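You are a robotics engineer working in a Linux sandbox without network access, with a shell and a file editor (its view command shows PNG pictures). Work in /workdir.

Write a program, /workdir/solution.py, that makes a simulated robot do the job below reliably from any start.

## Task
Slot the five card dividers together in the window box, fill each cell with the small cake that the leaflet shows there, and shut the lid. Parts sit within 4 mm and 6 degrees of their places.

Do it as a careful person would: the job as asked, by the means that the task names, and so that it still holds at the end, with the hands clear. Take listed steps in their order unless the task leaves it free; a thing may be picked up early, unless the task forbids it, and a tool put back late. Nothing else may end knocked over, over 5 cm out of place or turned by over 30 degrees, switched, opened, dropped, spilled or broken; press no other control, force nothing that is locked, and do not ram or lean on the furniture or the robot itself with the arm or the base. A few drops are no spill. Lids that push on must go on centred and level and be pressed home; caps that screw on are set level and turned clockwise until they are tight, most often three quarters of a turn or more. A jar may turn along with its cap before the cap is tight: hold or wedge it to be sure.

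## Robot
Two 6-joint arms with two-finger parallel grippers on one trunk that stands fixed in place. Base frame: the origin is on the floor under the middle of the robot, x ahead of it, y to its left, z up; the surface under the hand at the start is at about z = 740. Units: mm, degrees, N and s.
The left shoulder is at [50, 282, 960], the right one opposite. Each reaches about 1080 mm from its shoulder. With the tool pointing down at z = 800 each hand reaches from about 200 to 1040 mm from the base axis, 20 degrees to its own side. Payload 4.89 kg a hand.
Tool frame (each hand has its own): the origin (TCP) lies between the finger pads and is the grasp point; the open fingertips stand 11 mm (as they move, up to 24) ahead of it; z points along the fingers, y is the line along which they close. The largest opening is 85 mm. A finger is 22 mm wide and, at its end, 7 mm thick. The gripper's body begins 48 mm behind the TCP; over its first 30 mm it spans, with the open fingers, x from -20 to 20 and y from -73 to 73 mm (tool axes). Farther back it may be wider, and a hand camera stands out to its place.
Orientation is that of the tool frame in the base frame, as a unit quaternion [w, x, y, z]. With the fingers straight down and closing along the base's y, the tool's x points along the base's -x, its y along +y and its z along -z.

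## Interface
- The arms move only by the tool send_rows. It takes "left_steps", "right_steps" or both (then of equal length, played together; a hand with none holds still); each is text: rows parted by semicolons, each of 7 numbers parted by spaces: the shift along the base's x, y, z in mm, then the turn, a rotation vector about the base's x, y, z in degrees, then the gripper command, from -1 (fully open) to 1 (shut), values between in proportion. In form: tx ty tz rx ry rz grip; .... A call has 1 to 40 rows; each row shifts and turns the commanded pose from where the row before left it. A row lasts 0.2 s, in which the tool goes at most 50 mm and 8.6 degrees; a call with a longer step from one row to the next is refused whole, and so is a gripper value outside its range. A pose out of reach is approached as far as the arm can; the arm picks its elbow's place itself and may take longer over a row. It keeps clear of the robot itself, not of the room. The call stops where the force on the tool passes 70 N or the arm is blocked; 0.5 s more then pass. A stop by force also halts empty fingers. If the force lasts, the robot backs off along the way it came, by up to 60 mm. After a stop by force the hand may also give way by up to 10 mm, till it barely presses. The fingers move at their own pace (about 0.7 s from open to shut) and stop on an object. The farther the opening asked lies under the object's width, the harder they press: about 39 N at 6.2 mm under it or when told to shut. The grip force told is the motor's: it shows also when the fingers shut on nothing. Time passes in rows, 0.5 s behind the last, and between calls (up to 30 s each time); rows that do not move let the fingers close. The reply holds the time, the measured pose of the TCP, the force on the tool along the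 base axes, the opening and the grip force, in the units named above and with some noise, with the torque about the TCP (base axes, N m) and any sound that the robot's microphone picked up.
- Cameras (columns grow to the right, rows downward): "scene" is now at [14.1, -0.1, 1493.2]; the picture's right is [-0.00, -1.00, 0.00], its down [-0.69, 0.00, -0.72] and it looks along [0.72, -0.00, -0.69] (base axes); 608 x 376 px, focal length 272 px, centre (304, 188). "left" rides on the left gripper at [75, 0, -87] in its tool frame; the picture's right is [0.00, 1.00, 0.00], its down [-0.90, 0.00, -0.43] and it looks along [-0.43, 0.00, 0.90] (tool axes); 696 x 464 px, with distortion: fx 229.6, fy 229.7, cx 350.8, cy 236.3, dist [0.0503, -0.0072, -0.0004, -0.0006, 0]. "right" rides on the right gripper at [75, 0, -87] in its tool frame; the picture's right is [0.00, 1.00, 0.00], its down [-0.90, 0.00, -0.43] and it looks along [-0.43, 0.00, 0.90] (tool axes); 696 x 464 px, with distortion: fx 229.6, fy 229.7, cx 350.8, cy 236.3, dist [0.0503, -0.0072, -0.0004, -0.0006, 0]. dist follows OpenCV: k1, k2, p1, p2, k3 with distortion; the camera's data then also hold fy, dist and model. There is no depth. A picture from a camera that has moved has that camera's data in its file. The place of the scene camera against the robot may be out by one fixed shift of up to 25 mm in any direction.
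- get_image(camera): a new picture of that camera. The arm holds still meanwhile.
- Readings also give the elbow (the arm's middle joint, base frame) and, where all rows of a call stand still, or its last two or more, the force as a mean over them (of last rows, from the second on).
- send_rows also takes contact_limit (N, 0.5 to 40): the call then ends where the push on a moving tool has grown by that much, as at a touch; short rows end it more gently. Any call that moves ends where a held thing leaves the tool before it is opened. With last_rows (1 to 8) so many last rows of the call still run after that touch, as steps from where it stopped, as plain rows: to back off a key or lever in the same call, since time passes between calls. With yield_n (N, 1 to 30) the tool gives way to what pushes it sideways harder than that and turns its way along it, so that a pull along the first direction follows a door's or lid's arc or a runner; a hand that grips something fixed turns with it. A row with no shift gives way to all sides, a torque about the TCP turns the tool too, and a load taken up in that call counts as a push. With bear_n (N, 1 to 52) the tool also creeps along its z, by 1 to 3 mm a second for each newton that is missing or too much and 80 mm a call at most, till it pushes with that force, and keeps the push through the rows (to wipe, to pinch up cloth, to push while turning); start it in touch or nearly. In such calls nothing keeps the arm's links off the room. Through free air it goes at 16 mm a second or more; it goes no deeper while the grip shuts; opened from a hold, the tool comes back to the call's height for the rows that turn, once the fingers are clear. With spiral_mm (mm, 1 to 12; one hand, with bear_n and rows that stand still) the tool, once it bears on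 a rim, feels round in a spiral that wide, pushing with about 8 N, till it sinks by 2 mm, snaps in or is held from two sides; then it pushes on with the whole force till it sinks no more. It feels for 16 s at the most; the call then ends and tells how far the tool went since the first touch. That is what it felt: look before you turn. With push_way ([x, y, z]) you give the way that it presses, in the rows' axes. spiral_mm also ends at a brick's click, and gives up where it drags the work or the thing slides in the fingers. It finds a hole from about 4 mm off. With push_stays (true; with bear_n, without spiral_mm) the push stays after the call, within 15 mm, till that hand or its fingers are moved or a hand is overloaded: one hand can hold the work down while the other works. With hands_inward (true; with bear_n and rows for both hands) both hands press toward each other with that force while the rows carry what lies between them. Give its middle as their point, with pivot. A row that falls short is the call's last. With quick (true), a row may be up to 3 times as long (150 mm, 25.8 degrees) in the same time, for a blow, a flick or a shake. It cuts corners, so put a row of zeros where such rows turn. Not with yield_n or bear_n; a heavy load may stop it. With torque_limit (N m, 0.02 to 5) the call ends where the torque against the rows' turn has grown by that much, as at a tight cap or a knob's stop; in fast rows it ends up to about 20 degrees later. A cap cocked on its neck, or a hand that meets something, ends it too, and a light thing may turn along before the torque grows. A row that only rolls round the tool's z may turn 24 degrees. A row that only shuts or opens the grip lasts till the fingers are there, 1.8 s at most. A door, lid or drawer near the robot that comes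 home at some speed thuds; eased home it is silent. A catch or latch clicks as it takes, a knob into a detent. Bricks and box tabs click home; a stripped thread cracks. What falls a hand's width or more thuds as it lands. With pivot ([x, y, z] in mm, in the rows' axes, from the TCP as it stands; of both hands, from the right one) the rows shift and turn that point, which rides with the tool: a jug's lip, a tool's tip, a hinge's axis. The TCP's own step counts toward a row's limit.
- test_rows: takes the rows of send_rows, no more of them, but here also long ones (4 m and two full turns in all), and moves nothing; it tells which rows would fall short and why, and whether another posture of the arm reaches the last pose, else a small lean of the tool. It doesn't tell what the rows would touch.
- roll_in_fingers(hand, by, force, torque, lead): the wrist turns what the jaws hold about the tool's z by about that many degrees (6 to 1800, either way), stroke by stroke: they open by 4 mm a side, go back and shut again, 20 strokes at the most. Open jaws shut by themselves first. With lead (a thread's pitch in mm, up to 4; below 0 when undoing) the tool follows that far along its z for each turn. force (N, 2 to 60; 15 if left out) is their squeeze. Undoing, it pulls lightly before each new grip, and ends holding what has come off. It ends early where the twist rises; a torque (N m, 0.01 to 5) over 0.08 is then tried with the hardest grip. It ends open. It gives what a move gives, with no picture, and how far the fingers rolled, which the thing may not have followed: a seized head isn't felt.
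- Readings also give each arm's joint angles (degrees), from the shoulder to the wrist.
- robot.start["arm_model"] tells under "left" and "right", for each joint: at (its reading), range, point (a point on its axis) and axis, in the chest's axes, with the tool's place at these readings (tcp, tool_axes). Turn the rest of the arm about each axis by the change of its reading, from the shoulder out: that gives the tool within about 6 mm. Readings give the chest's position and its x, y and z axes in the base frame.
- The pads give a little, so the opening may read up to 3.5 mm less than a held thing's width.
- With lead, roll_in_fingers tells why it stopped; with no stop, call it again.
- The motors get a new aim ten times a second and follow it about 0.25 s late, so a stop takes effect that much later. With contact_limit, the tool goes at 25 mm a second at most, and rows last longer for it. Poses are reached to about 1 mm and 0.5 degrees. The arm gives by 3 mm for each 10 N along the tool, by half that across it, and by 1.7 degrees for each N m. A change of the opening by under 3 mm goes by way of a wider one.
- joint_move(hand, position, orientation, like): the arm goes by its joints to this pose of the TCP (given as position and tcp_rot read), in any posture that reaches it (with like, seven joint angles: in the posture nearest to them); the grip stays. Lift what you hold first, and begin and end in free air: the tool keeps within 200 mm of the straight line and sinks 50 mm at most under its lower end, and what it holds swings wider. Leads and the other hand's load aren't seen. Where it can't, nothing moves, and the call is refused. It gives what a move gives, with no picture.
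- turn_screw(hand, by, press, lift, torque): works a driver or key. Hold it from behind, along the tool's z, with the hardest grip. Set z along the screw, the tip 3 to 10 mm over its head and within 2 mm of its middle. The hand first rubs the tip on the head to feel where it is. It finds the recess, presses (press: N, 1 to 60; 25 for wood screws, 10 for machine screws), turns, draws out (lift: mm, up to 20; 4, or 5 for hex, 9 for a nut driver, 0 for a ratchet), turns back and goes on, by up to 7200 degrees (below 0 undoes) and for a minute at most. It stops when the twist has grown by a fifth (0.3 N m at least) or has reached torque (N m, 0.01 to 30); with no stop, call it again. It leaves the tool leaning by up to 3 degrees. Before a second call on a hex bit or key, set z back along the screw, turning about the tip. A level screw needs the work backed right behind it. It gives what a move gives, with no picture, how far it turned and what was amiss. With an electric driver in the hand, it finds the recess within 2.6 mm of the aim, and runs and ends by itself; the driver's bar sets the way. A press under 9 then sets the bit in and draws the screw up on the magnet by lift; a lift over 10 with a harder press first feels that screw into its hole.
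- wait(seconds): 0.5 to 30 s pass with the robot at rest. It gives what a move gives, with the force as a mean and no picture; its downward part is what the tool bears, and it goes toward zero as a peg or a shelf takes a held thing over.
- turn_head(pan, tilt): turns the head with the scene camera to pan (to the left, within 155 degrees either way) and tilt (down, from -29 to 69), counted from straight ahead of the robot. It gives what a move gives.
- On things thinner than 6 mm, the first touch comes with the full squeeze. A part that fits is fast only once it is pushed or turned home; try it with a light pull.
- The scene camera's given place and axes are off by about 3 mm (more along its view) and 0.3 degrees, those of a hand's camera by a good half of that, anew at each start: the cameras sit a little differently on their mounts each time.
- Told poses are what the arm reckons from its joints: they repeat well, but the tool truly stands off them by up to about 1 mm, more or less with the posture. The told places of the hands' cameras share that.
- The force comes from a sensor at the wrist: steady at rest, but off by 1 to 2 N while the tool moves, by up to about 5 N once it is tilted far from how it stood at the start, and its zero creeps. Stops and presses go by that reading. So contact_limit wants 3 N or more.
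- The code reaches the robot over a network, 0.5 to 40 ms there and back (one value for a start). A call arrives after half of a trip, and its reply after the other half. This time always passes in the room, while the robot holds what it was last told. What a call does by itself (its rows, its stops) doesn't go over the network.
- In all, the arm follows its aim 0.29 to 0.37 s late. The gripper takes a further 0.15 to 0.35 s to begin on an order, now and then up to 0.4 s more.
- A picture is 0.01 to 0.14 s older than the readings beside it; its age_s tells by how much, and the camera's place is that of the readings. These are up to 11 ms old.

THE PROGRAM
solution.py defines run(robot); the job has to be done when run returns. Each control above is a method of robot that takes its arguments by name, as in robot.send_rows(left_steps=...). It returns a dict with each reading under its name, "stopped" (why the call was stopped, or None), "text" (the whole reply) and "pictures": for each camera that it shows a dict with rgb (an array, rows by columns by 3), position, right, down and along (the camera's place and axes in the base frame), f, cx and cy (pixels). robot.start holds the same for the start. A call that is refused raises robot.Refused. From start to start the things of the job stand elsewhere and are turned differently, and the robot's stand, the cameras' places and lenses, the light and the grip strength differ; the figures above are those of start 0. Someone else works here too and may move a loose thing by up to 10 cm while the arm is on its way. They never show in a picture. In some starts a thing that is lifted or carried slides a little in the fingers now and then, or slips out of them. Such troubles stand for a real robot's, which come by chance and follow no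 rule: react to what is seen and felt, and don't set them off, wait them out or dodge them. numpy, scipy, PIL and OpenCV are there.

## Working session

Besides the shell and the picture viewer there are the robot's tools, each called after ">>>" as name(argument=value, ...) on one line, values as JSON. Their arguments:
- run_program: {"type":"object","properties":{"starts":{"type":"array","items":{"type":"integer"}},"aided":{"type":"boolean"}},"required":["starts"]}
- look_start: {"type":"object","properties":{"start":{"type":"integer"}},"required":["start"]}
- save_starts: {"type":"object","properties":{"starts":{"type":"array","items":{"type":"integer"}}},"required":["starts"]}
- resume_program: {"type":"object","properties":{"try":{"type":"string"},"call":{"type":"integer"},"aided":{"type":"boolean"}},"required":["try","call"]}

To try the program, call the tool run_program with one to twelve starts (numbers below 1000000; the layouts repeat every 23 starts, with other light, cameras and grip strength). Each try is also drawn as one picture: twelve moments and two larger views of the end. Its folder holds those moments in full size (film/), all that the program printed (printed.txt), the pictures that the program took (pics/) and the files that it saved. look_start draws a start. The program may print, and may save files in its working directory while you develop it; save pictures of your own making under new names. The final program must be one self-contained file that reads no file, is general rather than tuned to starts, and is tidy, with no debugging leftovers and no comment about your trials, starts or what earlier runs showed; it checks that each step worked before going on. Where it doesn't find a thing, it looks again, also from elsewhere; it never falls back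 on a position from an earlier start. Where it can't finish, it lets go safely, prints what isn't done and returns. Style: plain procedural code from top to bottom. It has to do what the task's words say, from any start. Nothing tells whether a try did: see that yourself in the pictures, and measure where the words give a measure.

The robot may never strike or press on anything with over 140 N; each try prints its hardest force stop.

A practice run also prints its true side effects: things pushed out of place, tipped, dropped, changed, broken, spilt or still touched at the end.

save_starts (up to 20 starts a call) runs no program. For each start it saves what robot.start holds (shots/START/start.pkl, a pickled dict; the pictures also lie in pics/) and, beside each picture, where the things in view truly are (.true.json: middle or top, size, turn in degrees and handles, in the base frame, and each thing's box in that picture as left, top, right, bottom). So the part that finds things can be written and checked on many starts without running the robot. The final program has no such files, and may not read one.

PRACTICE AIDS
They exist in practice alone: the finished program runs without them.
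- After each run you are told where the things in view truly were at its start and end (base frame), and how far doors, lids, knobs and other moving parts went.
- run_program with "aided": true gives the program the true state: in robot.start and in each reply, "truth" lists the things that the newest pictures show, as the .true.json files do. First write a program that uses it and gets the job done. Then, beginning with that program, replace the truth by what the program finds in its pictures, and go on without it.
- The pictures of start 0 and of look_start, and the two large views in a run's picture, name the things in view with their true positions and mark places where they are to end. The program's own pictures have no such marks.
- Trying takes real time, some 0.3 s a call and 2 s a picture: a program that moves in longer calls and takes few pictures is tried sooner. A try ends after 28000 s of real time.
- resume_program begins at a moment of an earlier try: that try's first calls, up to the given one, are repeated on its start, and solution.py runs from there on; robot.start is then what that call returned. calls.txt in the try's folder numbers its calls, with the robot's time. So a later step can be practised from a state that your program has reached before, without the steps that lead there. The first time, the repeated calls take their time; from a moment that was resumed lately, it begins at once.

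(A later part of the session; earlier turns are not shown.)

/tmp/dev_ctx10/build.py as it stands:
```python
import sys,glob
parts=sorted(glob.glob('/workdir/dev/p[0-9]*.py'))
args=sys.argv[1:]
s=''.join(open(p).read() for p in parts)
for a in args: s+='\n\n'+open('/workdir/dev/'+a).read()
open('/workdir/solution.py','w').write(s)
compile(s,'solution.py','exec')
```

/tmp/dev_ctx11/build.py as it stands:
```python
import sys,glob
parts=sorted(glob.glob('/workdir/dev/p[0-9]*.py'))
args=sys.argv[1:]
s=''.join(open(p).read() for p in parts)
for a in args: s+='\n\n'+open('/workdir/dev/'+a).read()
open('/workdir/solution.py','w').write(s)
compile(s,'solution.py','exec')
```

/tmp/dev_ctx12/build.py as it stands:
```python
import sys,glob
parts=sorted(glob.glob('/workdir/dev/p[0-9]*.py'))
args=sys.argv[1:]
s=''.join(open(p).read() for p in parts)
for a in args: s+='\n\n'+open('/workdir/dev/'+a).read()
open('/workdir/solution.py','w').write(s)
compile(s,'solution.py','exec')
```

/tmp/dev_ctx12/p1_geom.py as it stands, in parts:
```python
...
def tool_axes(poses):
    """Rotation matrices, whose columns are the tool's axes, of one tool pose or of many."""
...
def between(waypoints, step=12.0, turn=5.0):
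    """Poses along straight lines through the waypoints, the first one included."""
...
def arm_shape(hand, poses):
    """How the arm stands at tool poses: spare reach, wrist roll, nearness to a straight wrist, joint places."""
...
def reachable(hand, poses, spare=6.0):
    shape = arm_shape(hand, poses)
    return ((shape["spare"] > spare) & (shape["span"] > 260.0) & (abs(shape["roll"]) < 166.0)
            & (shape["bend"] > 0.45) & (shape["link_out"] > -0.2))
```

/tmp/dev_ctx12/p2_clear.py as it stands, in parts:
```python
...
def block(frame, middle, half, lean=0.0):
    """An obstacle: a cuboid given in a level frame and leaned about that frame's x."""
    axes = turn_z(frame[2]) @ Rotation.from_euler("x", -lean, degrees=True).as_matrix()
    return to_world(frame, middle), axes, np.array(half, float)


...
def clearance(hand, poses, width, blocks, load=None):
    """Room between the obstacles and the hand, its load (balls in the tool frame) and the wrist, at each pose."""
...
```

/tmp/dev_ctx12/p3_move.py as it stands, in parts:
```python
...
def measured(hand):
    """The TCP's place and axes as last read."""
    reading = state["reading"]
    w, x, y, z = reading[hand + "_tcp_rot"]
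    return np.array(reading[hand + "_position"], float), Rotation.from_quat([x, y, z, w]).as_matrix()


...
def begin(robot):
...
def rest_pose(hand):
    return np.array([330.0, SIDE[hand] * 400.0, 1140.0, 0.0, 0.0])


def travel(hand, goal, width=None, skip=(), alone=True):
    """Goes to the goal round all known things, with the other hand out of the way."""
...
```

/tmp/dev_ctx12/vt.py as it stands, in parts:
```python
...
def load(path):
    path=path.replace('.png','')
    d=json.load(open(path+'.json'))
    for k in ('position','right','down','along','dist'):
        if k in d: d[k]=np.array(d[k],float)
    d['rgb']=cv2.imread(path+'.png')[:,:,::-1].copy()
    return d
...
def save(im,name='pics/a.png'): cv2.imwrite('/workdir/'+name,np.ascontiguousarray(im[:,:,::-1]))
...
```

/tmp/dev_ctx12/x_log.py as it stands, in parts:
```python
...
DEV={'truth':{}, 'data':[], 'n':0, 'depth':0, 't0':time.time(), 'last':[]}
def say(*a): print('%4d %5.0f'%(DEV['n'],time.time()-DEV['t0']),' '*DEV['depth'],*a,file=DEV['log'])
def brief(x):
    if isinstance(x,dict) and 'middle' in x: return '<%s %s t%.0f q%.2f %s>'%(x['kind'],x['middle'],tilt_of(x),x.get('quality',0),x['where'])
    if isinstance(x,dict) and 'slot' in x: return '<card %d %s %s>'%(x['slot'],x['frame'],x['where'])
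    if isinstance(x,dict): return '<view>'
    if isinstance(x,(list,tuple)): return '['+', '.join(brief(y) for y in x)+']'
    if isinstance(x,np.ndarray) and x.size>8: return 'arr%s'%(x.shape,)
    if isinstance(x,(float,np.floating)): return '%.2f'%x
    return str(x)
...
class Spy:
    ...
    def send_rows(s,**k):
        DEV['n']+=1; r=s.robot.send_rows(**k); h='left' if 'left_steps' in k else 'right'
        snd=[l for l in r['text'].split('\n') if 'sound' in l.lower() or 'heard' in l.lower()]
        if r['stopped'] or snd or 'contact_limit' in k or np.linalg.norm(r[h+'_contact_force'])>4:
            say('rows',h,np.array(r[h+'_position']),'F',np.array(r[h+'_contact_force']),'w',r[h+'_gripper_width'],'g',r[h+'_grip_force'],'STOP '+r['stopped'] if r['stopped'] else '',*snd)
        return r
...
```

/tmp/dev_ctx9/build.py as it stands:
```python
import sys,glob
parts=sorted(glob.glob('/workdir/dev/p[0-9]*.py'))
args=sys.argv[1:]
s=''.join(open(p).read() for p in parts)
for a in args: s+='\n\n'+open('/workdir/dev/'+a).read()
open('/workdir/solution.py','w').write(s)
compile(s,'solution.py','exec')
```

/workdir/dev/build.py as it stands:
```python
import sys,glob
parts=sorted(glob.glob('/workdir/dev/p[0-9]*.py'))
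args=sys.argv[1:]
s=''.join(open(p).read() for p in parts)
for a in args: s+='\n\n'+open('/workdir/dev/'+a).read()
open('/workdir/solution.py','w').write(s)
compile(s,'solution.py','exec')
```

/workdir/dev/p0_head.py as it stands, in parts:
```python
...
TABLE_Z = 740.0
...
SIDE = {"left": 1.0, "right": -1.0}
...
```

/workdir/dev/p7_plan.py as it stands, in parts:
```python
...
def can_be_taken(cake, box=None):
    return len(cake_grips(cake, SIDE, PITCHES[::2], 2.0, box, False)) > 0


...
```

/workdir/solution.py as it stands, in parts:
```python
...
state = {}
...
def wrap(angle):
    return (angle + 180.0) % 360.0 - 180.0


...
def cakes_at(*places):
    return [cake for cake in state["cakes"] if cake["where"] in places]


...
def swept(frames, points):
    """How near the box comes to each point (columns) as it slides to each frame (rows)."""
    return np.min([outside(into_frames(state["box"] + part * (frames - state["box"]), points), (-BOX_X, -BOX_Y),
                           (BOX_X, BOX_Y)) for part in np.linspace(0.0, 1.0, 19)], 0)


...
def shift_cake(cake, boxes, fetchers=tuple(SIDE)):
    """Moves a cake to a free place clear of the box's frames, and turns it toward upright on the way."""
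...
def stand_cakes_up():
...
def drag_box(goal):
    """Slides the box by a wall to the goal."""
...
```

View /workdir/pics/a.png

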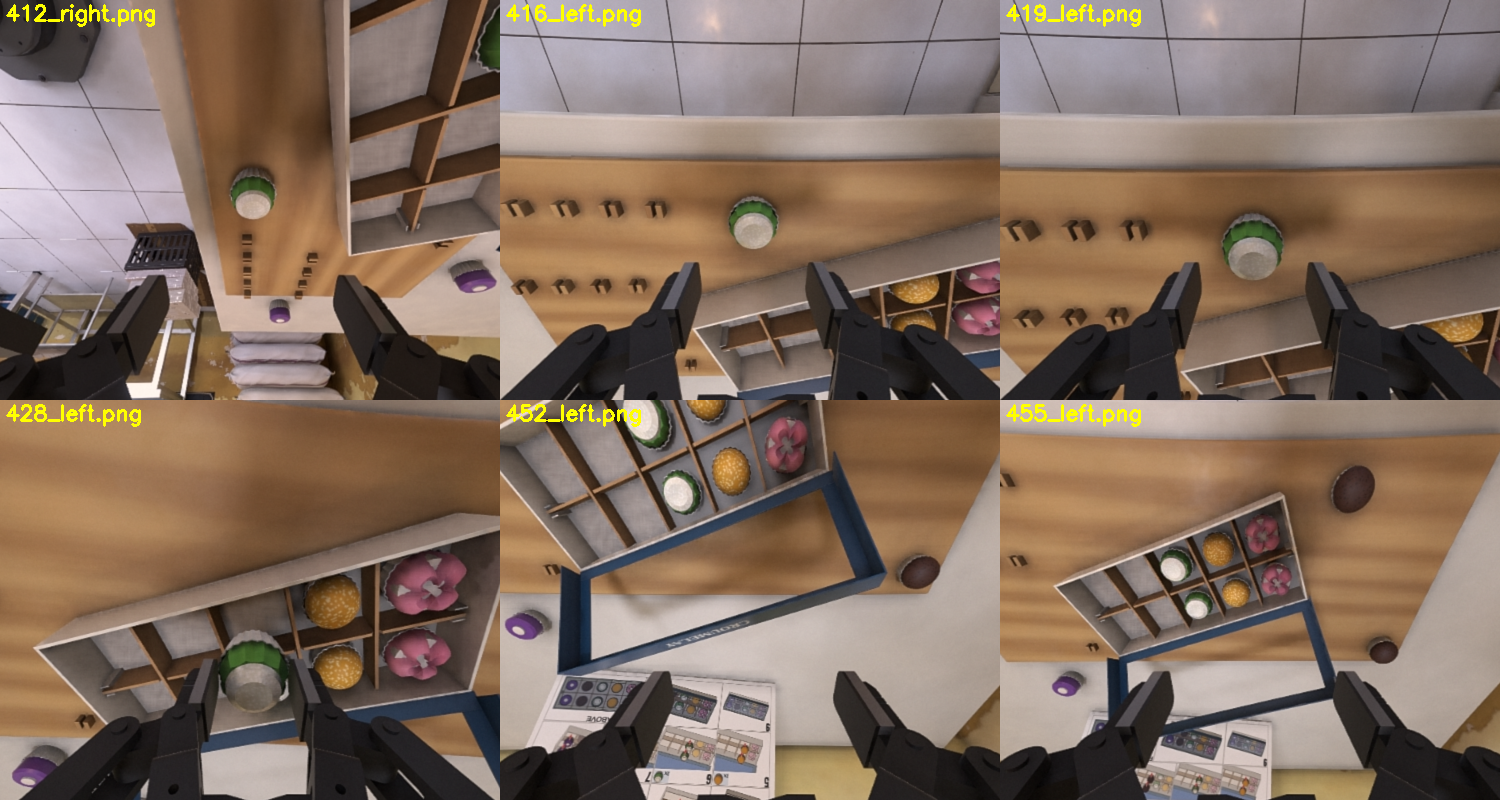

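```bash
cd /workdir; cat > dev/x_t11.py <<'E'
_fill=fill_cell
def fill_cell(cell):
    if 'hid' not in DEV:
        far=max([c for c in cakes_at('table') if c['middle'][1]>0],key=lambda c:c['middle'][0]-0.3*c['middle'][1]); DEV['hid']=far; far['where']='hidden'
    if 'done' not in DEV:
        stand_cakes_up()
        if cell==3 or not any(c['kind']==state['kinds'][cell] for c in cakes_at('table')):
            DEV['done']=1; far=DEV['hid']; box=state['box']
            goal=np.array([800.0,min(far['middle'][1]-30,state['board'][1]+240),box[2]+wrap(-88-box[2])])
            say('TEST goal',goal,brief(far))
            for c in cakes_at('table'):
                if swept(goal[None],c['middle'][None])[0,0]<40: shift_cake(c,np.linspace(box,goal,16))
            drag_box(goal); far['where']='table'
            say('TEST takeable',can_be_taken(far))
    _fill(cell)
E
python3 dev/build.py x_log.py x_t11.py
```

```text
(no output)
```

>>> run_program(starts=[236,247,245], aided=true)

```text
start 236: the program ran to its end; ended at 1366 s after 871 calls; force stops 0; side effects: none; picture: runs/061_start236/film.png
truly, at the start (base frame, mm): window box middle [917.0, -137.0, 775.0], turned 175.0 degrees; long divider middle [788.0, -260.0, 766.0], turned 0.0 degrees; short divider middle [713.0, -298.0, 766.0], turned 0.0 degrees; short divider middle [713.0, -336.0, 766.0], turned 0.0 degrees; short divider middle [713.0, -374.0, 766.0], turned 0.0 degrees; short divider middle [713.0, -412.0, 766.0], turned 0.0 degrees; steamed cake middle [715.0, -57.0, 771.0], turned 170.0 degrees; steamed cake middle [638.0, 250.0, 771.0], turned 156.0 degrees; sesame ball middle [918.0, -351.0, 771.0], turned -78.0 degrees; sesame ball middle [1020.0, 199.0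, 759.0], turned -97.0 degrees; coconut cake middle [851.0, 217.0, 771.0], turned 60.0 degrees; coconut cake middle [674.0, -146.0, 771.0], turned 73.0 degrees; chocolate cake middle [867.0, 362.0, 759.0], turned -98.0 degrees; chocolate cake middle [756.0, 259.0, 771.0], turned 82.0 degrees; yam cake middle [649.0, -465.0, 759.0], turned 134.0 degrees; yam cake middle [785.0, -22.0, 771.0], turned 105.0 degrees
truly, at the end (base frame, mm): window box middle [785.0, 62.0, 775.0], turned -88.0 degrees; long divider middle [784.0, 62.0, 769.0], turned -88.0 degrees; short divider middle [781.0, 152.0, 769.0], turned 3.0 degrees; short divider middle [783.0, 91.0, 769.0], turned 2.0 degrees; short divider middle [785.0, 32.0, 769.0], turned 2.0 degrees; short divider middle [788.0, -28.0, 769.0], turned 2.0 degrees; steamed cake middle [750.0, 180.0, 774.0], turned 157.0 degrees; steamed cake middle [811.0, 183.0, 774.0], turned 144.0 degrees; sesame ball middle [811.0, 124.0, 774.0], turned -93.0 degrees; sesame ball middle [750.0, 121.0, 774.0], turned 28.0 degrees; coconut cake middle [754.0, 62.0, 774.0], turned 15.0 degrees; coconut cake middle [816.0, 63.0, 774.0], turned 77.0 degrees; chocolate cake middle [819.0, 4.0, 774.0], turned -167.0 degrees; chocolate cake middle [756.0, 2.0, 774.0], turned 80.0 degrees; yam cake middle [821.0, -58.0, 774.0], turned 136.0 degrees; yam cake middle [759.0, -60.0, 774.0], turned -94.0 degrees
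Trouble: a cake is not where it was
Trouble: a cake is not where it was

start 247: the program ran to its end; ended at 1156 s after 765 calls; force stops 0; side effects: none; picture: runs/061_start247/film.png
truly, at the start (base frame, mm): window box middle [879.0, -112.0, 775.0], turned 27.0 degrees; long divider middle [788.0, -260.0, 766.0], turned 0.0 degrees; short divider middle [713.0, -298.0, 766.0], turned 0.0 degrees; short divider middle [713.0, -336.0, 766.0], turned 0.0 degrees; short divider middle [713.0, -374.0, 766.0], turned 0.0 degrees; short divider middle [713.0, -412.0, 766.0], turned 0.0 degrees; steamed cake middle [919.0, 327.0, 761.0], turned -47.0 degrees; steamed cake middle [1024.0, 174.0, 759.0], turned 6.0 degrees; sesame ball middle [977.0, -460.0, 759.0], turned -28.0 degrees; sesame ball middle [945.0, 111.0, 771.0], turned 47.0 degrees; coconut cake middle [789.0, 202.0, 771.0], turned -104.0 degrees; coconut cake middle [780.0, -469.0, 759.0], turned 111.0 degrees; chocolate cake middle [666.0, 164.0, 771.0], turned 20.0 degrees; chocolate cake middle [766.0, 276.0, 771.0], turned 16.0 degrees; yam cake middle [936.0, -315.0, 771.0], turned -141.0 degrees; yam cake middle [656.0, -179.0, 771.0], turned -37.0 degrees
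truly, at the end (base frame, mm): window box middle [798.0, -27.0, 775.0], turned -89.0 degrees; long divider middle [798.0, -27.0, 769.0], turned 91.0 degrees; short divider middle [797.0, 63.0, 769.0], turned 1.0 degrees; short divider middle [798.0, 3.0, 769.0], turned 1.0 degrees; short divider middle [799.0, -57.0, 769.0], turned 1.0 degrees; short divider middle [800.0, -117.0, 769.0], turned 1.0 degrees; steamed cake middle [827.0, 94.0, 774.0], turned -95.0 degrees; steamed cake middle [765.0, 90.0, 774.0], turned 18.0 degrees; sesame ball middle [766.0, 33.0, 774.0], turned -29.0 degrees; sesame ball middle [828.0, 33.0, 774.0], turned 49.0 degrees; coconut cake middle [768.0, -29.0, 774.0], turned -100.0 degrees; coconut cake middle [830.0, -26.0, 774.0], turned 112.0 degrees; chocolate cake middle [769.0, -89.0, 774.0], turned 20.0 degrees; chocolate cake middle [830.0, -87.0, 774.0], turned 14.0 degrees; yam cake middle [832.0, -147.0, 774.0], turned -144.0 degrees; yam cake middle [770.0, -148.0, 774.0], turned -33.0 degrees
truly, parts that move: window box lid turns from 0 (shut) to 125 (open) degrees: 125.7 at the start, 125.7 to 129 on the way, 129 at the end; door turns from 0 (shut) to 100 (open) degrees: 0 at the start, 0 to 0 on the way, 0 at the end; door lever turns from 0 (shut) to 40 (open) degrees: -0 at the start, -0 to -0 on the way, -0 at the end
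Trouble: no hand gets a view of [1024.  174.  759.]

start 245: the program ran to its end; ended at 561 s after 364 calls; force stops 0; side effects: none; picture: runs/061_start245/film.png
truly, at the start (base frame, mm): window box middle [822.0, 27.0, 775.0], turned 157.0 degrees; long divider middle [788.0, -160.0, 766.0], turned 0.0 degrees; short divider middle [713.0, -198.0, 766.0], turned 0.0 degrees; short divider middle [713.0, -236.0, 766.0], turned 0.0 degrees; short divider middle [713.0, -274.0, 766.0], turned 0.0 degrees; short divider middle [713.0, -312.0, 766.0], turned 0.0 degrees; steamed cake middle [895.0, 415.0, 759.0], turned -116.0 degrees; steamed cake middle [732.0, 411.0, 764.0], turned 170.0 degrees; sesame ball middle [920.0, -373.0, 759.0], turned 130.0 degrees; sesame ball middle [1016.0, 351.0, 759.0], turned -99.0 degrees; coconut cake middle [709.0, 341.0, 771.0], turned -4.0 degrees; coconut cake middle [712.0, -393.0, 759.0], turned -171.0 degrees; chocolate cake middle [1024.0, 281.0, 761.0], turned -114.0 degrees; chocolate cake middle [812.0, 414.0, 759.0], turned -24.0 degrees; yam cake middle [852.0, -262.0, 771.0], turned 161.0 degrees; yam cake middle [812.0, -383.0, 759.0], turned -44.0 degrees
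truly, at the end (base frame, mm): window box middle [802.0, 31.0, 775.0], turned -83.0 degrees; long divider middle [801.0, 31.0, 769.0], turned -83.0 degrees; short divider middle [791.0, 120.0, 769.0], turned 7.0 degrees; short divider middle [798.0, 61.0, 769.0], turned 7.0 degrees; short divider middle [812.0, -59.0, 769.0], turned 6.0 degrees; steamed cake middle [895.0, 415.0, 759.0], turned -116.0 degrees; steamed cake middle [689.0, 465.0, 759.0], turned 143.0 degrees; sesame ball middle [920.0, -373.0, 759.0], turned 130.0 degrees; coconut cake middle [709.0, 341.0, 771.0], turned -4.0 degrees; coconut cake middle [712.0, -393.0, 759.0], turned -171.0 degrees; chocolate cake middle [674.0, 235.0, 771.0], turned -117.0 degrees; chocolate cake middle [812.0, 414.0, 759.0], turned -24.0 degrees; yam cake middle [852.0, -262.0, 771.0], turned 161.0 degrees; yam cake middle [812.0, -383.0, 759.0], turned -44.0 degrees; small cake board middle [788.0, 30.0, 751.0], turned -90.0 degrees; window box lid middle [910.0, 43.0, 862.0], turned to 127.4 degrees (shut 0.0, open 125.0)
truly, parts that move: door turns from 0 (shut) to 100 (open) degrees: 0 at the start, 0 to 0 on the way, 0 at the end; window box lid turns from 0 (shut) to 125 (open) degrees: 127.4 at the start, 127.4 to 127.4 on the way, 127.4 at the end
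Trouble: a cake is not where it was
Trouble: the left hand was stopped: it fell short
Trouble: the left hand was stopped: it fell short
Trouble: the left hand was stopped: it fell short
Trouble: the left hand was stopped: it fell short
Trouble: the left hand was stopped: it fell short
Given up: the left hand was stopped: it fell short. Not done: 0 dividers, 10 cakes and the lid.
Trouble: the left hand was stopped: it fell short
Trouble: the left hand was stopped: it fell short
```

```bash
cd /workdir; grep -a -n "TEST\|VERDICT" runs/061_*/log.txt | cut -c1-330; awk '$1>=270' runs/061_start245/log.txt | grep -a -v "^  *<" | cut -c1-260 | head -60
```

```text
runs/061_start236/log.txt:207: 479   592  TEST goal [800.  168.5 272. ] <coconut [851.9 218.  771. ] t0 q0.73 hidden>
runs/061_start236/log.txt:233: 564   702  TEST takeable False
runs/061_start236/log.txt:400: 870  1063  VERDICT n=15 lo(-0.0,-1.0,0 y-0 t0) sh(-0.1,-0.6,0 y1 t0) sh(0.9,-0.9,0 y-0 t0) sh(-0.0,-1.1,0 y-0 t0) sh(0.0,-0.4,0 y-0 t0) ste(0.8,0.5,0 t0) ste(0.1,-0.5,0 t0) ses(-1.0,-2.7,0 t0) ses(-0.3,-1.8,0 t0) coc(-1.2,0.0,0 t0) coc(0.2,0.0,0 t0) cho(-0.8,0.8,0 t0) cho(-1.1,-0.2,0 t0) yam(1.3,0.
runs/061_start245/log.txt:191: 363   440  VERDICT n=14 lo(-0.1,-1.0,0 y0 t0) sh(0.3,-0.8,0 y0 t0) sh(-0.3,-0.5,0 y0 t0) sh(0.1,-0.4,0 y-1 t0) sh(0.6,-0.3,0 y-1 t0) !!ste(-250.9,105.2,-14 t0) !!ste(-324.1,-31.7,-14 t0) !!ses(474.8,40.1,-14 t0) !!coc(-318.6,-26.0,-2 t0) !!coc(411.0,-106.8,-14 t0) !!cho(-277.3,-72.9,-2 t0) !!cho(-4
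runs/061_start247/log.txt:126: 276   347  TEST goal [800. 144. -88.] <None [1023.6  174.   759. ] t180 q0.52 hidden>
runs/061_start247/log.txt:152: 358   439  TEST takeable False
runs/061_start247/log.txt:374: 764   915  VERDICT n=15 lo(0.0,0.0,0 y0 t0) sh(-0.0,0.2,0 y0 t0) sh(0.0,0.4,0 y0 t0) sh(0.0,0.6,0 y0 t0) sh(0.0,0.8,0 y0 t0) ste(-0.6,-0.3,0 t0) ste(2.6,-0.4,0 t0) ses(-0.4,-0.2,0 t0) ses(0.4,-0.2,0 t0) coc(1.6,1.0,0 t0) coc(-0.6,1.0,0 t0) cho(1.6,1.2,0 t0) cho(0.4,0.2,0 t0) yam(0.5,1.3,0 t0) yam(0
 271   343    = follow_cake [0.2 0.7 0.  0.  0. ] <chocolate [1024.1  279.7  761.2] t137 q0.69 table>TRUE(choco [1024.  281.  761.] yaw-114 t137)
 276   347    = lift_cake None w 40.3 g 2.2
 276   347   put_cake <chocolate [1024.1  279.7  761.2] t137 q0.69 hand> left [845.7 301.5 791.8 165.  -14. ]
 279   353    rows left [846.3 301.3 792.3] F [ 1.   0.  -0.7] w 40.3 g 3.5 
 290   365   = inspect None <chocolate [846.9 298.7 773. ] t136 q0.72 table>TRUE(choco [847. 299. 773.] yaw-120 t136)
 290   365  shift_cake <chocolate [846.9 298.7 773. ] t136 q0.72 table> [[801.5  30.8 276.6]]
 299   375   = inspect None <chocolate [846.7 298.6 773.2] t135 q0.71 table>TRUE(choco [847. 299. 773.] yaw-120 t136)
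 299   375   = plan_shift [left, [ 844.9  292.2  788.1 -105.4  -24. ], [841.7 295.1 787.1  34.6  35.4]] 
 299   375   take_cake <chocolate [846.7 298.6 773.2] t135 q0.71 table> left [ 844.9  292.2  788.1 -105.4  -24. ]
 302   378    = follow_cake [ 0.7 -0.2  0.   0.   0. ] <chocolate [847.4 298.4 773.2] t135 q0.71 table>TRUE(choco [847. 299. 773.] yaw-120 t136)
 305   380    = follow_cake [-0.4  0.1 -0.   0.   0. ] <chocolate [847.1 298.5 773.2] t135 q0.71 table>TRUE(choco [847. 299. 773.] yaw-120 t136)
 310   386    = lift_cake None w 39.7 g 0.7
 310   386   put_cake <chocolate [847.1 298.5 773.2] t135 q0.71 hand> left [841.7 295.1 787.1  34.6  35.4]
 314   394    rows left [841.8 295.8 787.1] F [ 1.7  0.5 -1.8] w 39.7 g 0.9 
 325   405   = inspect None <chocolate [848.5 300.2 772.5] t81 q0.77 table>TRUE(choco [850. 301. 773.] yaw-104 t76)
 325   405  shift_cake <chocolate [848.5 300.2 772.5] t81 q0.77 table> [[801.5  30.8 276.6]]
 335   415   = inspect None <chocolate [848.6 299.8 772.4] t83 q0.77 table>TRUE(choco [850. 301. 773.] yaw-104 t76)
 335   415   = plan_shift [left, [ 853.4  303.1  787.6 -146.2   21. ], [ 665.   222.9  778.8 -126.2  -61.5]] 
 335   415   take_cake <chocolate [848.6 299.8 772.4] t83 q0.77 table> left [ 853.4  303.1  787.6 -146.2   21. ]
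 338   418    = follow_cake [ 0.2 -0.3  0.   0.   0. ] <chocolate [848.8 299.5 772.4] t83 q0.77 table>TRUE(choco [850. 301. 773.] yaw-104 t76)
 341   420    = follow_cake [-0.2  0.3  0.   0.   0. ] <chocolate [848.5 299.9 772.4] t83 q0.77 table>TRUE(choco [850. 301. 773.] yaw-104 t76)
 346   425    = lift_cake None w 39.7 g 1.5
 346   425   put_cake <chocolate [848.5 299.9 772.4] t83 q0.77 hand> left [ 665.   222.9  778.8 -126.2  -61.5]
 347   429    rows left [664.4 222.4 819.1] F [ 3.   1.4 -2.4] w 39.7 g 0.9 
 348   430    rows left [665.4 222.7 787.2] F [ 2.9  1.2 -2.5] w 39.7 g 1.4 
 349   432    rows left [664.5 222.6 778.5] F [ 2.7  1.4 -2.7] w 39.7 g 1.2 
 351   434    rows left [641.1 191.3 800.7] F [ 3.1  1.1 -2.6] w 58.2 g 0.0 
 351   434  PRINT Trouble:
 351   434  PRINT the left hand was stopped: it fell short
 351   434  take_stock
 351   434   free_hand left
 353   435    rows left [641.2 191.3 800.7] F [ 3.1  1.1 -2.6] w 58.2 g 0.1 
 353   435  PRINT Trouble:
 353   435  PRINT the left hand was stopped: it fell short
 353   435  take_stock
 353   435   free_hand left
 354   435    rows left [641.2 191.3 800.7] F [ 3.   1.  -2.6] w 58.2 g 0.0 
 355   436    rows left [641.2 191.3 800.7] F [ 3.   1.  -2.6] w 58.2 g 0.1 
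 355   436  PRINT Trouble:
 355   436  PRINT the left hand was stopped: it fell short
 355   436  take_stock
 355   436   free_hand left
 356   436    rows left [641.2 191.3 800.7] F [ 2.8  1.2 -2.6] w 58.2 g 0.0 
 357   437  PRINT Trouble:
 357   437  PRINT the left hand was stopped: it fell short
 357   437  take_stock
 357   437   free_hand left
 359   438  PRINT Trouble:
 359   438  PRINT the left hand was stopped: it fell short
 359   438  PRINT Given up: the left hand was stopped: it fell short. Not done: 0 dividers, 10 cakes and the lid.
 359   438  free_hand left
 360   438   rows left [641.2 191.3 800.7] F [ 3.   1.  -2.6] w 58.2 g 0.1 
 361   439  PRINT Trouble:
 361   439  PRINT the left hand was stopped: it fell short
 361   439  free_hand left
 363   440   rows left [641.2 191.3 800.7] F [ 2.9  1.1 -2.7] w 58.2 g 0.0 
 363   440  PRINT Trouble:
 363   440  PRINT the left hand was stopped: it fell short
 363   440  VERDICT n=14 lo(-0.1,-1.0,0 y0 t0) sh(0.3,-0.8,0 y0 t0) sh(-0.3,-0.5,0 y0 t0) sh(0.1,-0.4,0 y-1 t0) sh(0.6,-0.3,0 y-1 t0) !!ste(-250.9,105.2,-14 t0) !!ste(-324.1,-31.7,-14 t0) !!ses(474.8,40.1,-14 t0) !!coc(-318.6,-26.0,-2 t0) !!coc(411.0,-106.8,-1
```

View /workdir/runs/061_start245/film.png

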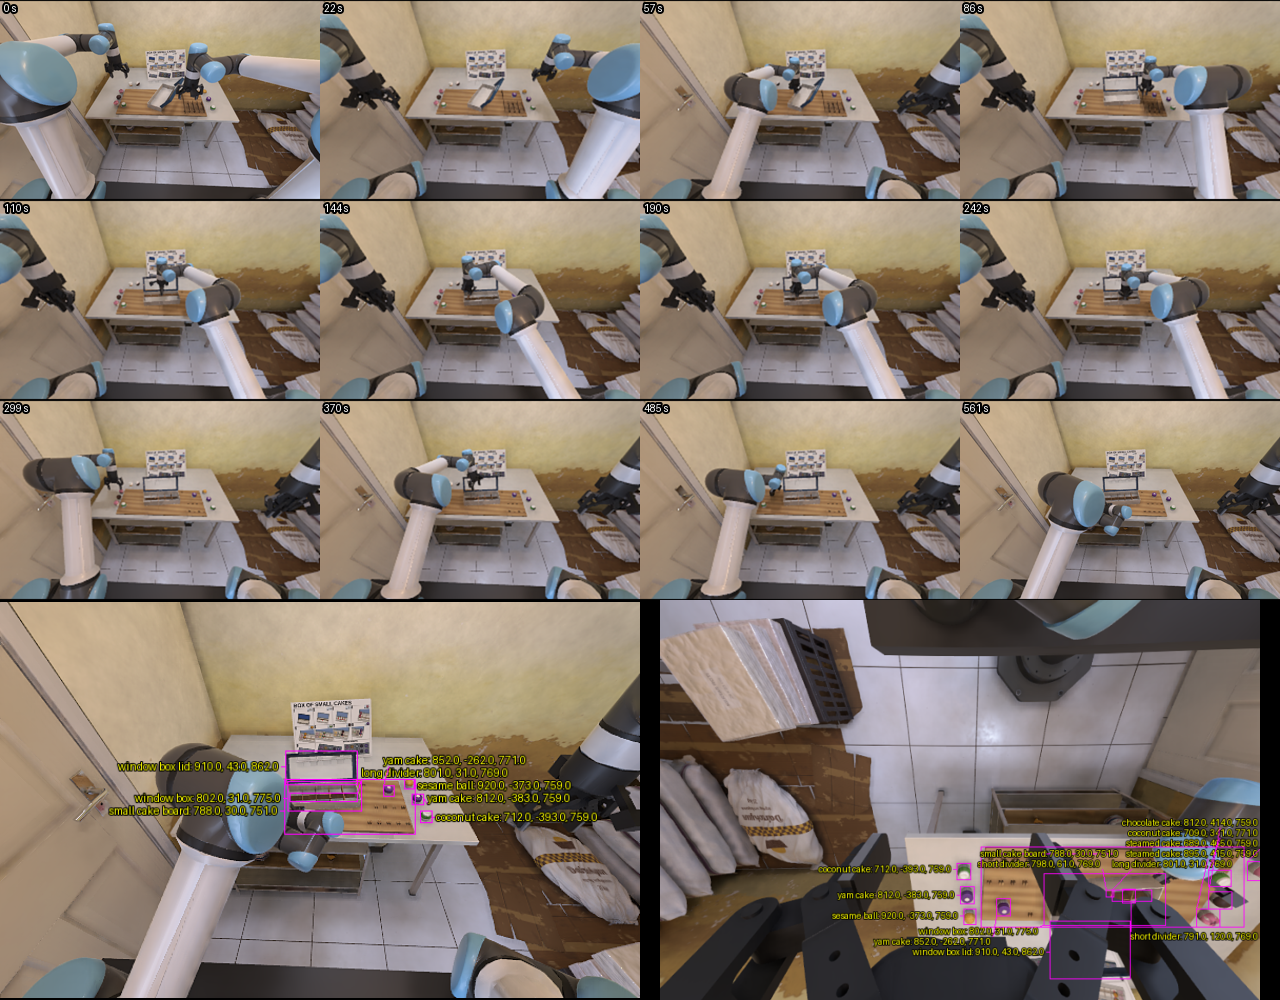

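```bash
cd /workdir; sed -n 345,356p runs/061_start245/calls.txt; cat > solution.py <<'E'
import numpy as np
def run(robot):
    r=robot.start
    print({k:r[k] for k in r if 'left' in k and k!='pictures'})
    g=1-58/42.5
    def t(row,n=1):
        x=robot.test_rows(left_steps='; '.join([' '.join(map(str,row))+' %.3f'%g]*n)); print(row,x['text'][:600])
    t([-7,-10,7,0,0,0],3)
    t([0,0,15,0,0,0],4)
    t([15,0,0,0,0,0],4)
    t([0,15,0,0,0,0],4)
    t([0,-15,0,0,0,0],4)
    x=robot.send_rows(left_steps='-7 -10 7 0 0 0 %.3f'%g); print(x['text'])
E
python3 - <<'E'
import pickle
s=pickle.load(open('/workdir/shots/0/start.pkl','rb'))
m=s['arm_model']['left']
print(m if not isinstance(m,dict) else {k:m[k] for k in m})
E
```

```text
345 538.3 s send_rows
346 539.6 s send_rows
347 544.2 s send_rows
348 545.5 s send_rows
349 547.7 s send_rows
350 549.1 s send_rows
351 550.8 s send_rows
352 551.7 s send_rows
353 552.5 s send_rows
354 553.4 s send_rows
355 554.3 s send_rows
356 555.1 s send_rows
{'at': [4.02, 5.8, 0.0, 101.61, 107.42, 89.94, 4.02], 'range': [[-170.0, 170.0], [-95.0, 112.0], [0.0, 0.0], [2.0, 164.0], [-66.0, 273.0], [-170.0, 170.0], [-175.0, 175.0]], 'point': [[60.0, 420.0, 0.0], [50.3, 282.3, 0.0], [50.3, 282.3, 0.0], [102.4, 410.0, 422.8], [475.5, 383.8, 305.5], [466.6, 257.1, 305.5], [566.4, 250.0, 205.6]], 'axis': [[0.0, 0.0, -1.0], [0.0701, 0.9975, 0.0], [0.0, 0.0, 0.0], [0.0701, 0.9975, 0.0], [-0.0701, -0.9975, 0.0], [0.9975, -0.0701, 0.0003], [-0.0002, 0.001, 1.0]], 'slides': [False, False, False, False, False, False, False], 'tcp': [566.4, 249.8, 63.5], 'tool_axes': [[-1.0, -0.0001, -0.0002], [-0.0001, 1.0, -0.001], [0.0002, -0.001, -1.0]]}
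```

>>> resume_program(try="061_start245", call=351, aided=true)

```text
start 245: the program ran to its end; ended at 552 s after 6 calls; force stops 0; side effects: none; picture: runs/062_start245/film.png
truly, at the start (base frame, mm): window box middle [822.0, 27.0, 775.0], turned 157.0 degrees; long divider middle [788.0, -160.0, 766.0], turned 0.0 degrees; short divider middle [713.0, -198.0, 766.0], turned 0.0 degrees; short divider middle [713.0, -236.0, 766.0], turned 0.0 degrees; short divider middle [713.0, -274.0, 766.0], turned 0.0 degrees; short divider middle [713.0, -312.0, 766.0], turned 0.0 degrees; steamed cake middle [895.0, 415.0, 759.0], turned -116.0 degrees; steamed cake middle [732.0, 411.0, 764.0], turned 170.0 degrees; sesame ball middle [920.0, -373.0, 759.0], turned 130.0 degrees; sesame ball middle [1016.0, 351.0, 759.0], turned -99.0 degrees; coconut cake middle [709.0, 341.0, 771.0], turned -4.0 degrees; coconut cake middle [712.0, -393.0, 759.0], turned -171.0 degrees; chocolate cake middle [1024.0, 281.0, 761.0], turned -114.0 degrees; chocolate cake middle [812.0, 414.0, 759.0], turned -24.0 degrees; yam cake middle [852.0, -262.0, 771.0], turned 161.0 degrees; yam cake middle [812.0, -383.0, 759.0], turned -44.0 degrees
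truly, at the end (base frame, mm): window box middle [802.0, 31.0, 775.0], turned -83.0 degrees; long divider middle [801.0, 31.0, 769.0], turned -83.0 degrees; short divider middle [791.0, 120.0, 769.0], turned 7.0 degrees; short divider middle [798.0, 61.0, 769.0], turned 7.0 degrees; steamed cake middle [895.0, 415.0, 759.0], turned -116.0 degrees; steamed cake middle [689.0, 465.0, 759.0], turned 143.0 degrees; sesame ball middle [920.0, -373.0, 759.0], turned 130.0 degrees; sesame ball middle [1016.0, 351.0, 759.0], turned -99.0 degrees; coconut cake middle [709.0, 341.0, 771.0], turned -4.0 degrees; coconut cake middle [712.0, -393.0, 759.0], turned -171.0 degrees; chocolate cake middle [674.0, 235.0, 771.0], turned -117.0 degrees; chocolate cake middle [812.0, 414.0, 759.0], turned -24.0 degrees; yam cake middle [852.0, -262.0, 771.0], turned 161.0 degrees; yam cake middle [812.0, -383.0, 759.0], turned -44.0 degrees; small cake board middle [788.0, 30.0, 751.0], turned -90.0 degrees; window box lid middle [910.0, 43.0, 862.0], turned to 127.4 degrees (shut 0.0, open 125.0)
truly, parts that move: window box lid turns from 0 (shut) to 125 (open) degrees: 127.4 at the start, 127.4 to 127.4 on the way, 127.4 at the end
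{'left_position': [641.3, 191.4, 800.7], 'left_tcp_rot': [-0.232, 0.766, 0.387, 0.457], 'left_contact_force': [3.1, 1.1, -2.6], 'left_wrist_torque': [0.08, -0.14, 0.28], 'left_gripper_width': 58.2, 'left_grip_force': 0.1, 'left_joint angles': [28.6, 48.5, 0.0, 104.8, 167.4, 150.7, -106.0], 'left_elbow': [335.9, 262.1, 1242.0], 'left hand out of reach, approached as far as the arm can': "row 5 (row 5: the arm would meet the robot's body; short by 12.0 mm and 0.0 degrees)", "left joints allow a turn about the tool's z of": [70.0, -280.0]}
[-7, -10, 7, 0, 0, 0] left hand would fall short: row 1, 2, 3 (row 1: the arm would meet the robot's body; short by 14.0 mm and 0.0 degrees; no clear posture reaches the last pose from here; it does with the tool turned by [4.0, 6.0, 13.0] degrees about the base axes)
[0, 0, 15, 0, 0, 0] left hand would fall short: row 1, 2, 3, 4 (row 1: the arm would meet the robot's body; short by 12.0 mm and 0.0 degrees; no clear posture reaches the last pose from here; it does with the tool turned by [4.0, 6.0, 13.0] degrees about the base axes)
[15, 0, 0, 0, 0, 0] every row is in reach
[0, 15, 0, 0, 0, 0] every row is in reach
[0, -15, 0, 0, 0, 0] left hand would fall short: row 1, 2, 3, 4 (row 1: the arm would meet the robot's body; short by 15.0 mm and 0.0 degrees; another posture of the arm reaches the last pose)
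time_s: 551.9
left_position: [641.4, 191.4, 800.8]
left_tcp_rot: [-0.232, 0.766, 0.388, 0.457]
left_contact_force: [2.7, 0.9, -2.7]
left_wrist_torque: [0.11, -0.17, 0.27]
left_gripper_width: 58.2
left_grip_force: 0.0
left_joint angles: [28.6, 48.5, 0.0, 104.8, 167.3, 150.7, -106.0]
left_elbow: [335.9, 262.1, 1242.0]
left hand out of reach, approached as far as the arm can: row 1 (row 1: the arm would meet the robot's body; short by 14.0 mm and 0.0 degrees)
right_position: [329.6, -400.1, 1139.3]
right_tcp_rot: [-0.002, -0.002, 1.0, 0.001]
right_contact_force: [0.1, -0.3, 0.1]
right_wrist_torque: [0.02, 0.0, -0.04]
right_gripper_width: 85.1
right_grip_force: 0.0
right_joint angles: [-25.4, -35.8, 0.0, 114.5, 78.5, 90.0, -25.6]
right_elbow: [-161.0, -306.8, 1304.8]
left joints allow a turn about the tool's z of: [70.0, -280.0]
chest position: [0.0, -0.0, 960.0]
chest axes: [[1.0, 0.0, 0.0], [0.0, 1.0, 0.0], [0.0, 0.0, 1.0]]
head pan, tilt: [1.8, 42.8]
```

```bash
cd /workdir; cat > /tmp/b.py <<'E'
import sys; sys.path.insert(0,'/workdir/dev')
from off import *
p=np.array([641.3,191.4,800.7,-126.2,-61.5])
s=arm_shape('left',p); print({k:v[0] for k,v in s.items()})
print(clearance('left',p,58,[block(np.zeros(3), (0, 0, 480), (320, 600, 480))]))
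print(p[:3]+tool_axes(p)@np.array([88,0,-100.]))
E
python3 /tmp/b.py; grep -a -B3 -A3 "fell short" runs/029_start135/log.txt | head -20 | cut -c1-200; grep -a -l "fell short" runs/*/printed.txt
```

```text
{'spare': np.float64(317.9891803067533), 'span': np.float64(499.0108196932467), 'roll': np.float64(-105.76649891348487), 'bend': np.float64(0.49137360156157944), 'elbow': array([ 339.17,  268.25, 1242.24]), 'link_out': np.float64(0.9710712149435858), 'wrist': array([515.69,  19.78, 916.17]), 'inner': array([430.38,  66.16, 892.29]), 'forearm_end': array([491.03, 177.74, 892.29])}
[44.38]
[614.2  154.37 925.75]
 235   501  PRINT the left hand was stopped: stopped in row 5 (left hand): the arm was blocked (arm near the robot's body); the commanded pose is now the measured one
 235   501  free_hand left
 237   504  PRINT Not done:
 237   504  PRINT the left hand was stopped: it fell short
 238   509  Traceback (most recent call last):
  File "solution.py", line 1890, in run
    _run(Spy(robot))
--
    ~~~~~~^^^^^^^^^^^^^^^^^^^^^^^^^^^^^^^^^^^^
  File "solution.py", line 470, in travel
    raise Trouble("the %s hand was stopped: %s" % (hand, stop))
<run_path>.Trouble: the left hand was stopped: it fell short

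runs/014_start55/printed.txt
runs/023_start24/printed.txt
runs/026_start112/printed.txt
runs/029_start135/printed.txt
runs/052_start192/printed.txt
runs/053_start192/printed.txt
runs/061_start245/printed.txt
```

```bash
cd /workdir; cat > dev/x_t12.py <<'E'
import pickle,time
def run(robot):
    begin(robot)
    for h in SIDE: travel(h,rest_pose(h),alone=False)
    rng=np.random.default_rng(0); out=[]; t0=time.time()
    table=[block(np.zeros(3), (1100, 0, TABLE_Z - 50), (560, 900, 50))]
    for hand,count in (('left',600),('right',300)):
        P=np.column_stack([rng.uniform(560,800,40000),SIDE[hand]*rng.uniform(-350,520,40000),rng.uniform(765,1000,40000),rng.uniform(-220,220,40000),rng.uniform(-69,42,40000)])
        P=P[reachable(hand,P,8.0)]; P=P[clearance(hand,P,58.0,table)>0]; s=arm_shape(hand,P)
        near=np.minimum(s['inner'][:,0],s['wrist'][:,0])
        w=np.exp(-np.maximum(near-420,0)/50)+0.15*(s['bend']<0.55)+0.01
        for p in P[rng.choice(len(P),count,False,w/w.sum())]:
            a=np.array([780,SIDE[hand]*250,1000,0,0.]); pts=[a,a+[0,0,0,p[3]/2,0],a+[0,0,0,p[3],0],[p[0]+100,p[1]*0.7+a[1]*0.3,p[2]+40,p[3],p[4]/2],p]
            if not reachable(hand,between([np.array(q,float) for q in pts]),3.0).all(): pts[3]=[p[0],p[1],p[2]+40,p[3],p[4]/2]
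            ok=bool(reachable(hand,between([np.array(q,float) for q in pts]),3.0).all())
            (place,axes),rows=measured(hand),[]
            for q in np.array(pts,float):
                rows.append(' '.join('%.3f'%v for v in (*(q[:3]-place),*Rotation.from_matrix(tool_axes(q)@axes.T).as_rotvec(degrees=True),-0.36))); place,axes=q[:3],tool_axes(q)
            try: text=robot.test_rows(**{hand+'_steps':'; '.join(rows)})['text']
            except robot.Refused as e: text='REFUSED %s'%e
            out.append((hand,p,np.array(pts,float),ok,text))
            if time.time()-t0>(500 if hand=='left' else 750): break
    pickle.dump(out,open('reach.pkl','wb')); print(len(out),time.time()-t0)
E
python3 dev/build.py x_t12.py
```

```text
(no output)
```

>>> run_program(starts=[245], aided=true)

```text
start 245: the program ran to its end; ended at 41 s after 902 calls; force stops 0; side effects: none; picture: runs/063_start245/film.png
truly, at the start (base frame, mm): window box middle [822.0, 27.0, 775.0], turned 157.0 degrees; long divider middle [788.0, -160.0, 766.0], turned 0.0 degrees; short divider middle [713.0, -198.0, 766.0], turned 0.0 degrees; short divider middle [713.0, -236.0, 766.0], turned 0.0 degrees; short divider middle [713.0, -274.0, 766.0], turned 0.0 degrees; short divider middle [713.0, -312.0, 766.0], turned 0.0 degrees; steamed cake middle [895.0, 415.0, 759.0], turned -116.0 degrees; steamed cake middle [732.0, 411.0, 764.0], turned 170.0 degrees; sesame ball middle [920.0, -373.0, 759.0], turned 130.0 degrees; sesame ball middle [1016.0, 351.0, 759.0], turned -99.0 degrees; coconut cake middle [709.0, 341.0, 771.0], turned -4.0 degrees; coconut cake middle [712.0, -393.0, 759.0], turned -171.0 degrees; chocolate cake middle [1024.0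, 281.0, 761.0], turned -114.0 degrees; chocolate cake middle [812.0, 414.0, 759.0], turned -24.0 degrees; yam cake middle [852.0, -262.0, 771.0], turned 161.0 degrees; yam cake middle [812.0, -383.0, 759.0], turned -44.0 degrees
truly, at the end (base frame, mm): window box middle [822.0, 27.0, 775.0], turned 157.0 degrees; long divider middle [788.0, -160.0, 766.0], turned 0.0 degrees; short divider middle [713.0, -198.0, 766.0], turned 0.0 degrees; short divider middle [713.0, -236.0, 766.0], turned 0.0 degrees; short divider middle [713.0, -274.0, 766.0], turned 0.0 degrees; short divider middle [713.0, -312.0, 766.0], turned 0.0 degrees; steamed cake middle [895.0, 415.0, 759.0], turned -116.0 degrees; steamed cake middle [732.0, 411.0, 764.0], turned 170.0 degrees; sesame ball middle [920.0, -373.0, 759.0], turned 130.0 degrees; sesame ball middle [1016.0, 351.0, 759.0], turned -99.0 degrees; coconut cake middle [709.0, 341.0, 771.0], turned -4.0 degrees; coconut cake middle [712.0, -393.0, 759.0], turned -171.0 degrees; chocolate cake middle [1024.0, 281.0, 761.0], turned -114.0 degrees; chocolate cake middle [812.0, 414.0, 759.0], turned -24.0 degrees; yam cake middle [852.0, -262.0, 771.0], turned 161.0 degrees; yam cake middle [812.0, -383.0, 759.0], turned -44.0 degrees
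900 147.96249413490295
```

```bash
cd /workdir; cat > /tmp/b.py <<'E'
import sys,re; sys.path.insert(0,'/workdir/dev')
from off import *
from collections import Counter
R=pickle.load(open('/workdir/runs/063_start245/reach.pkl','rb'))
print(Counter((r[0],r[3],re.sub(r'[-0-9.]+','#',r[4].split(';')[0])[:110]) for r in R).most_common(14))
rows=[]
for hand,p,pts,ok,text in R:
    if not ok: continue
    s=arm_shape(hand,p); bad='fall short' in text
    first=int(re.search(r'\(row (\d+)',text).group(1)) if bad else 0
    if bad and first<5: continue
    m=np.array([1,SIDE[hand],1])
    rows.append([bad,*(s['inner'][0]*m),*(s['wrist'][0]*m),*(s['forearm_end'][0]*m),s['bend'][0],s['span'][0],s['link_out'][0],clearance(hand,p,58,[block(np.zeros(3), (0, 0, 480), (320, 600, 480))])[0],float(re.search(r'short by ([0-9.]+)',text).group(1)) if bad else 0])
A=np.array(rows,float); np.save('/tmp/A.npy',A); print(len(A),A[:,0].sum())
import matplotlib
E
python3 /tmp/b.py 2>&1 | cut -c1-1800
```

```text
[(('left', True, 'every row is in reach'), 524), (('right', True, 'every row is in reach'), 256), (('left', False, 'every row is in reach'), 40), (('left', False, 'left hand would fall short: row #, # (row #: joint # at its end (# is at the shoulder)'), 24), (('right', False, 'every row is in reach'), 23), (('right', False, 'right hand would fall short: row #, # (row #: joint # at its end (# is at the shoulder)'), 17), (('left', True, "left hand would fall short: row # (row #: the arm would meet the robot's body"), 6), (('left', False, 'left hand would fall short: row # (row #: joint # at its end (# is at the shoulder)'), 6), (('right', False, 'right hand would fall short: row # (row #: joint # at its end (# is at the shoulder)'), 2), (('right', True, "right hand would fall short: row #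 (row #: the arm would meet the robot's body"), 2)]
788 8.0
Traceback (most recent call last):
  File "/tmp/b.py", line 15, in <module>
    import matplotlib
ModuleNotFoundError: No module named 'matplotlib'
```

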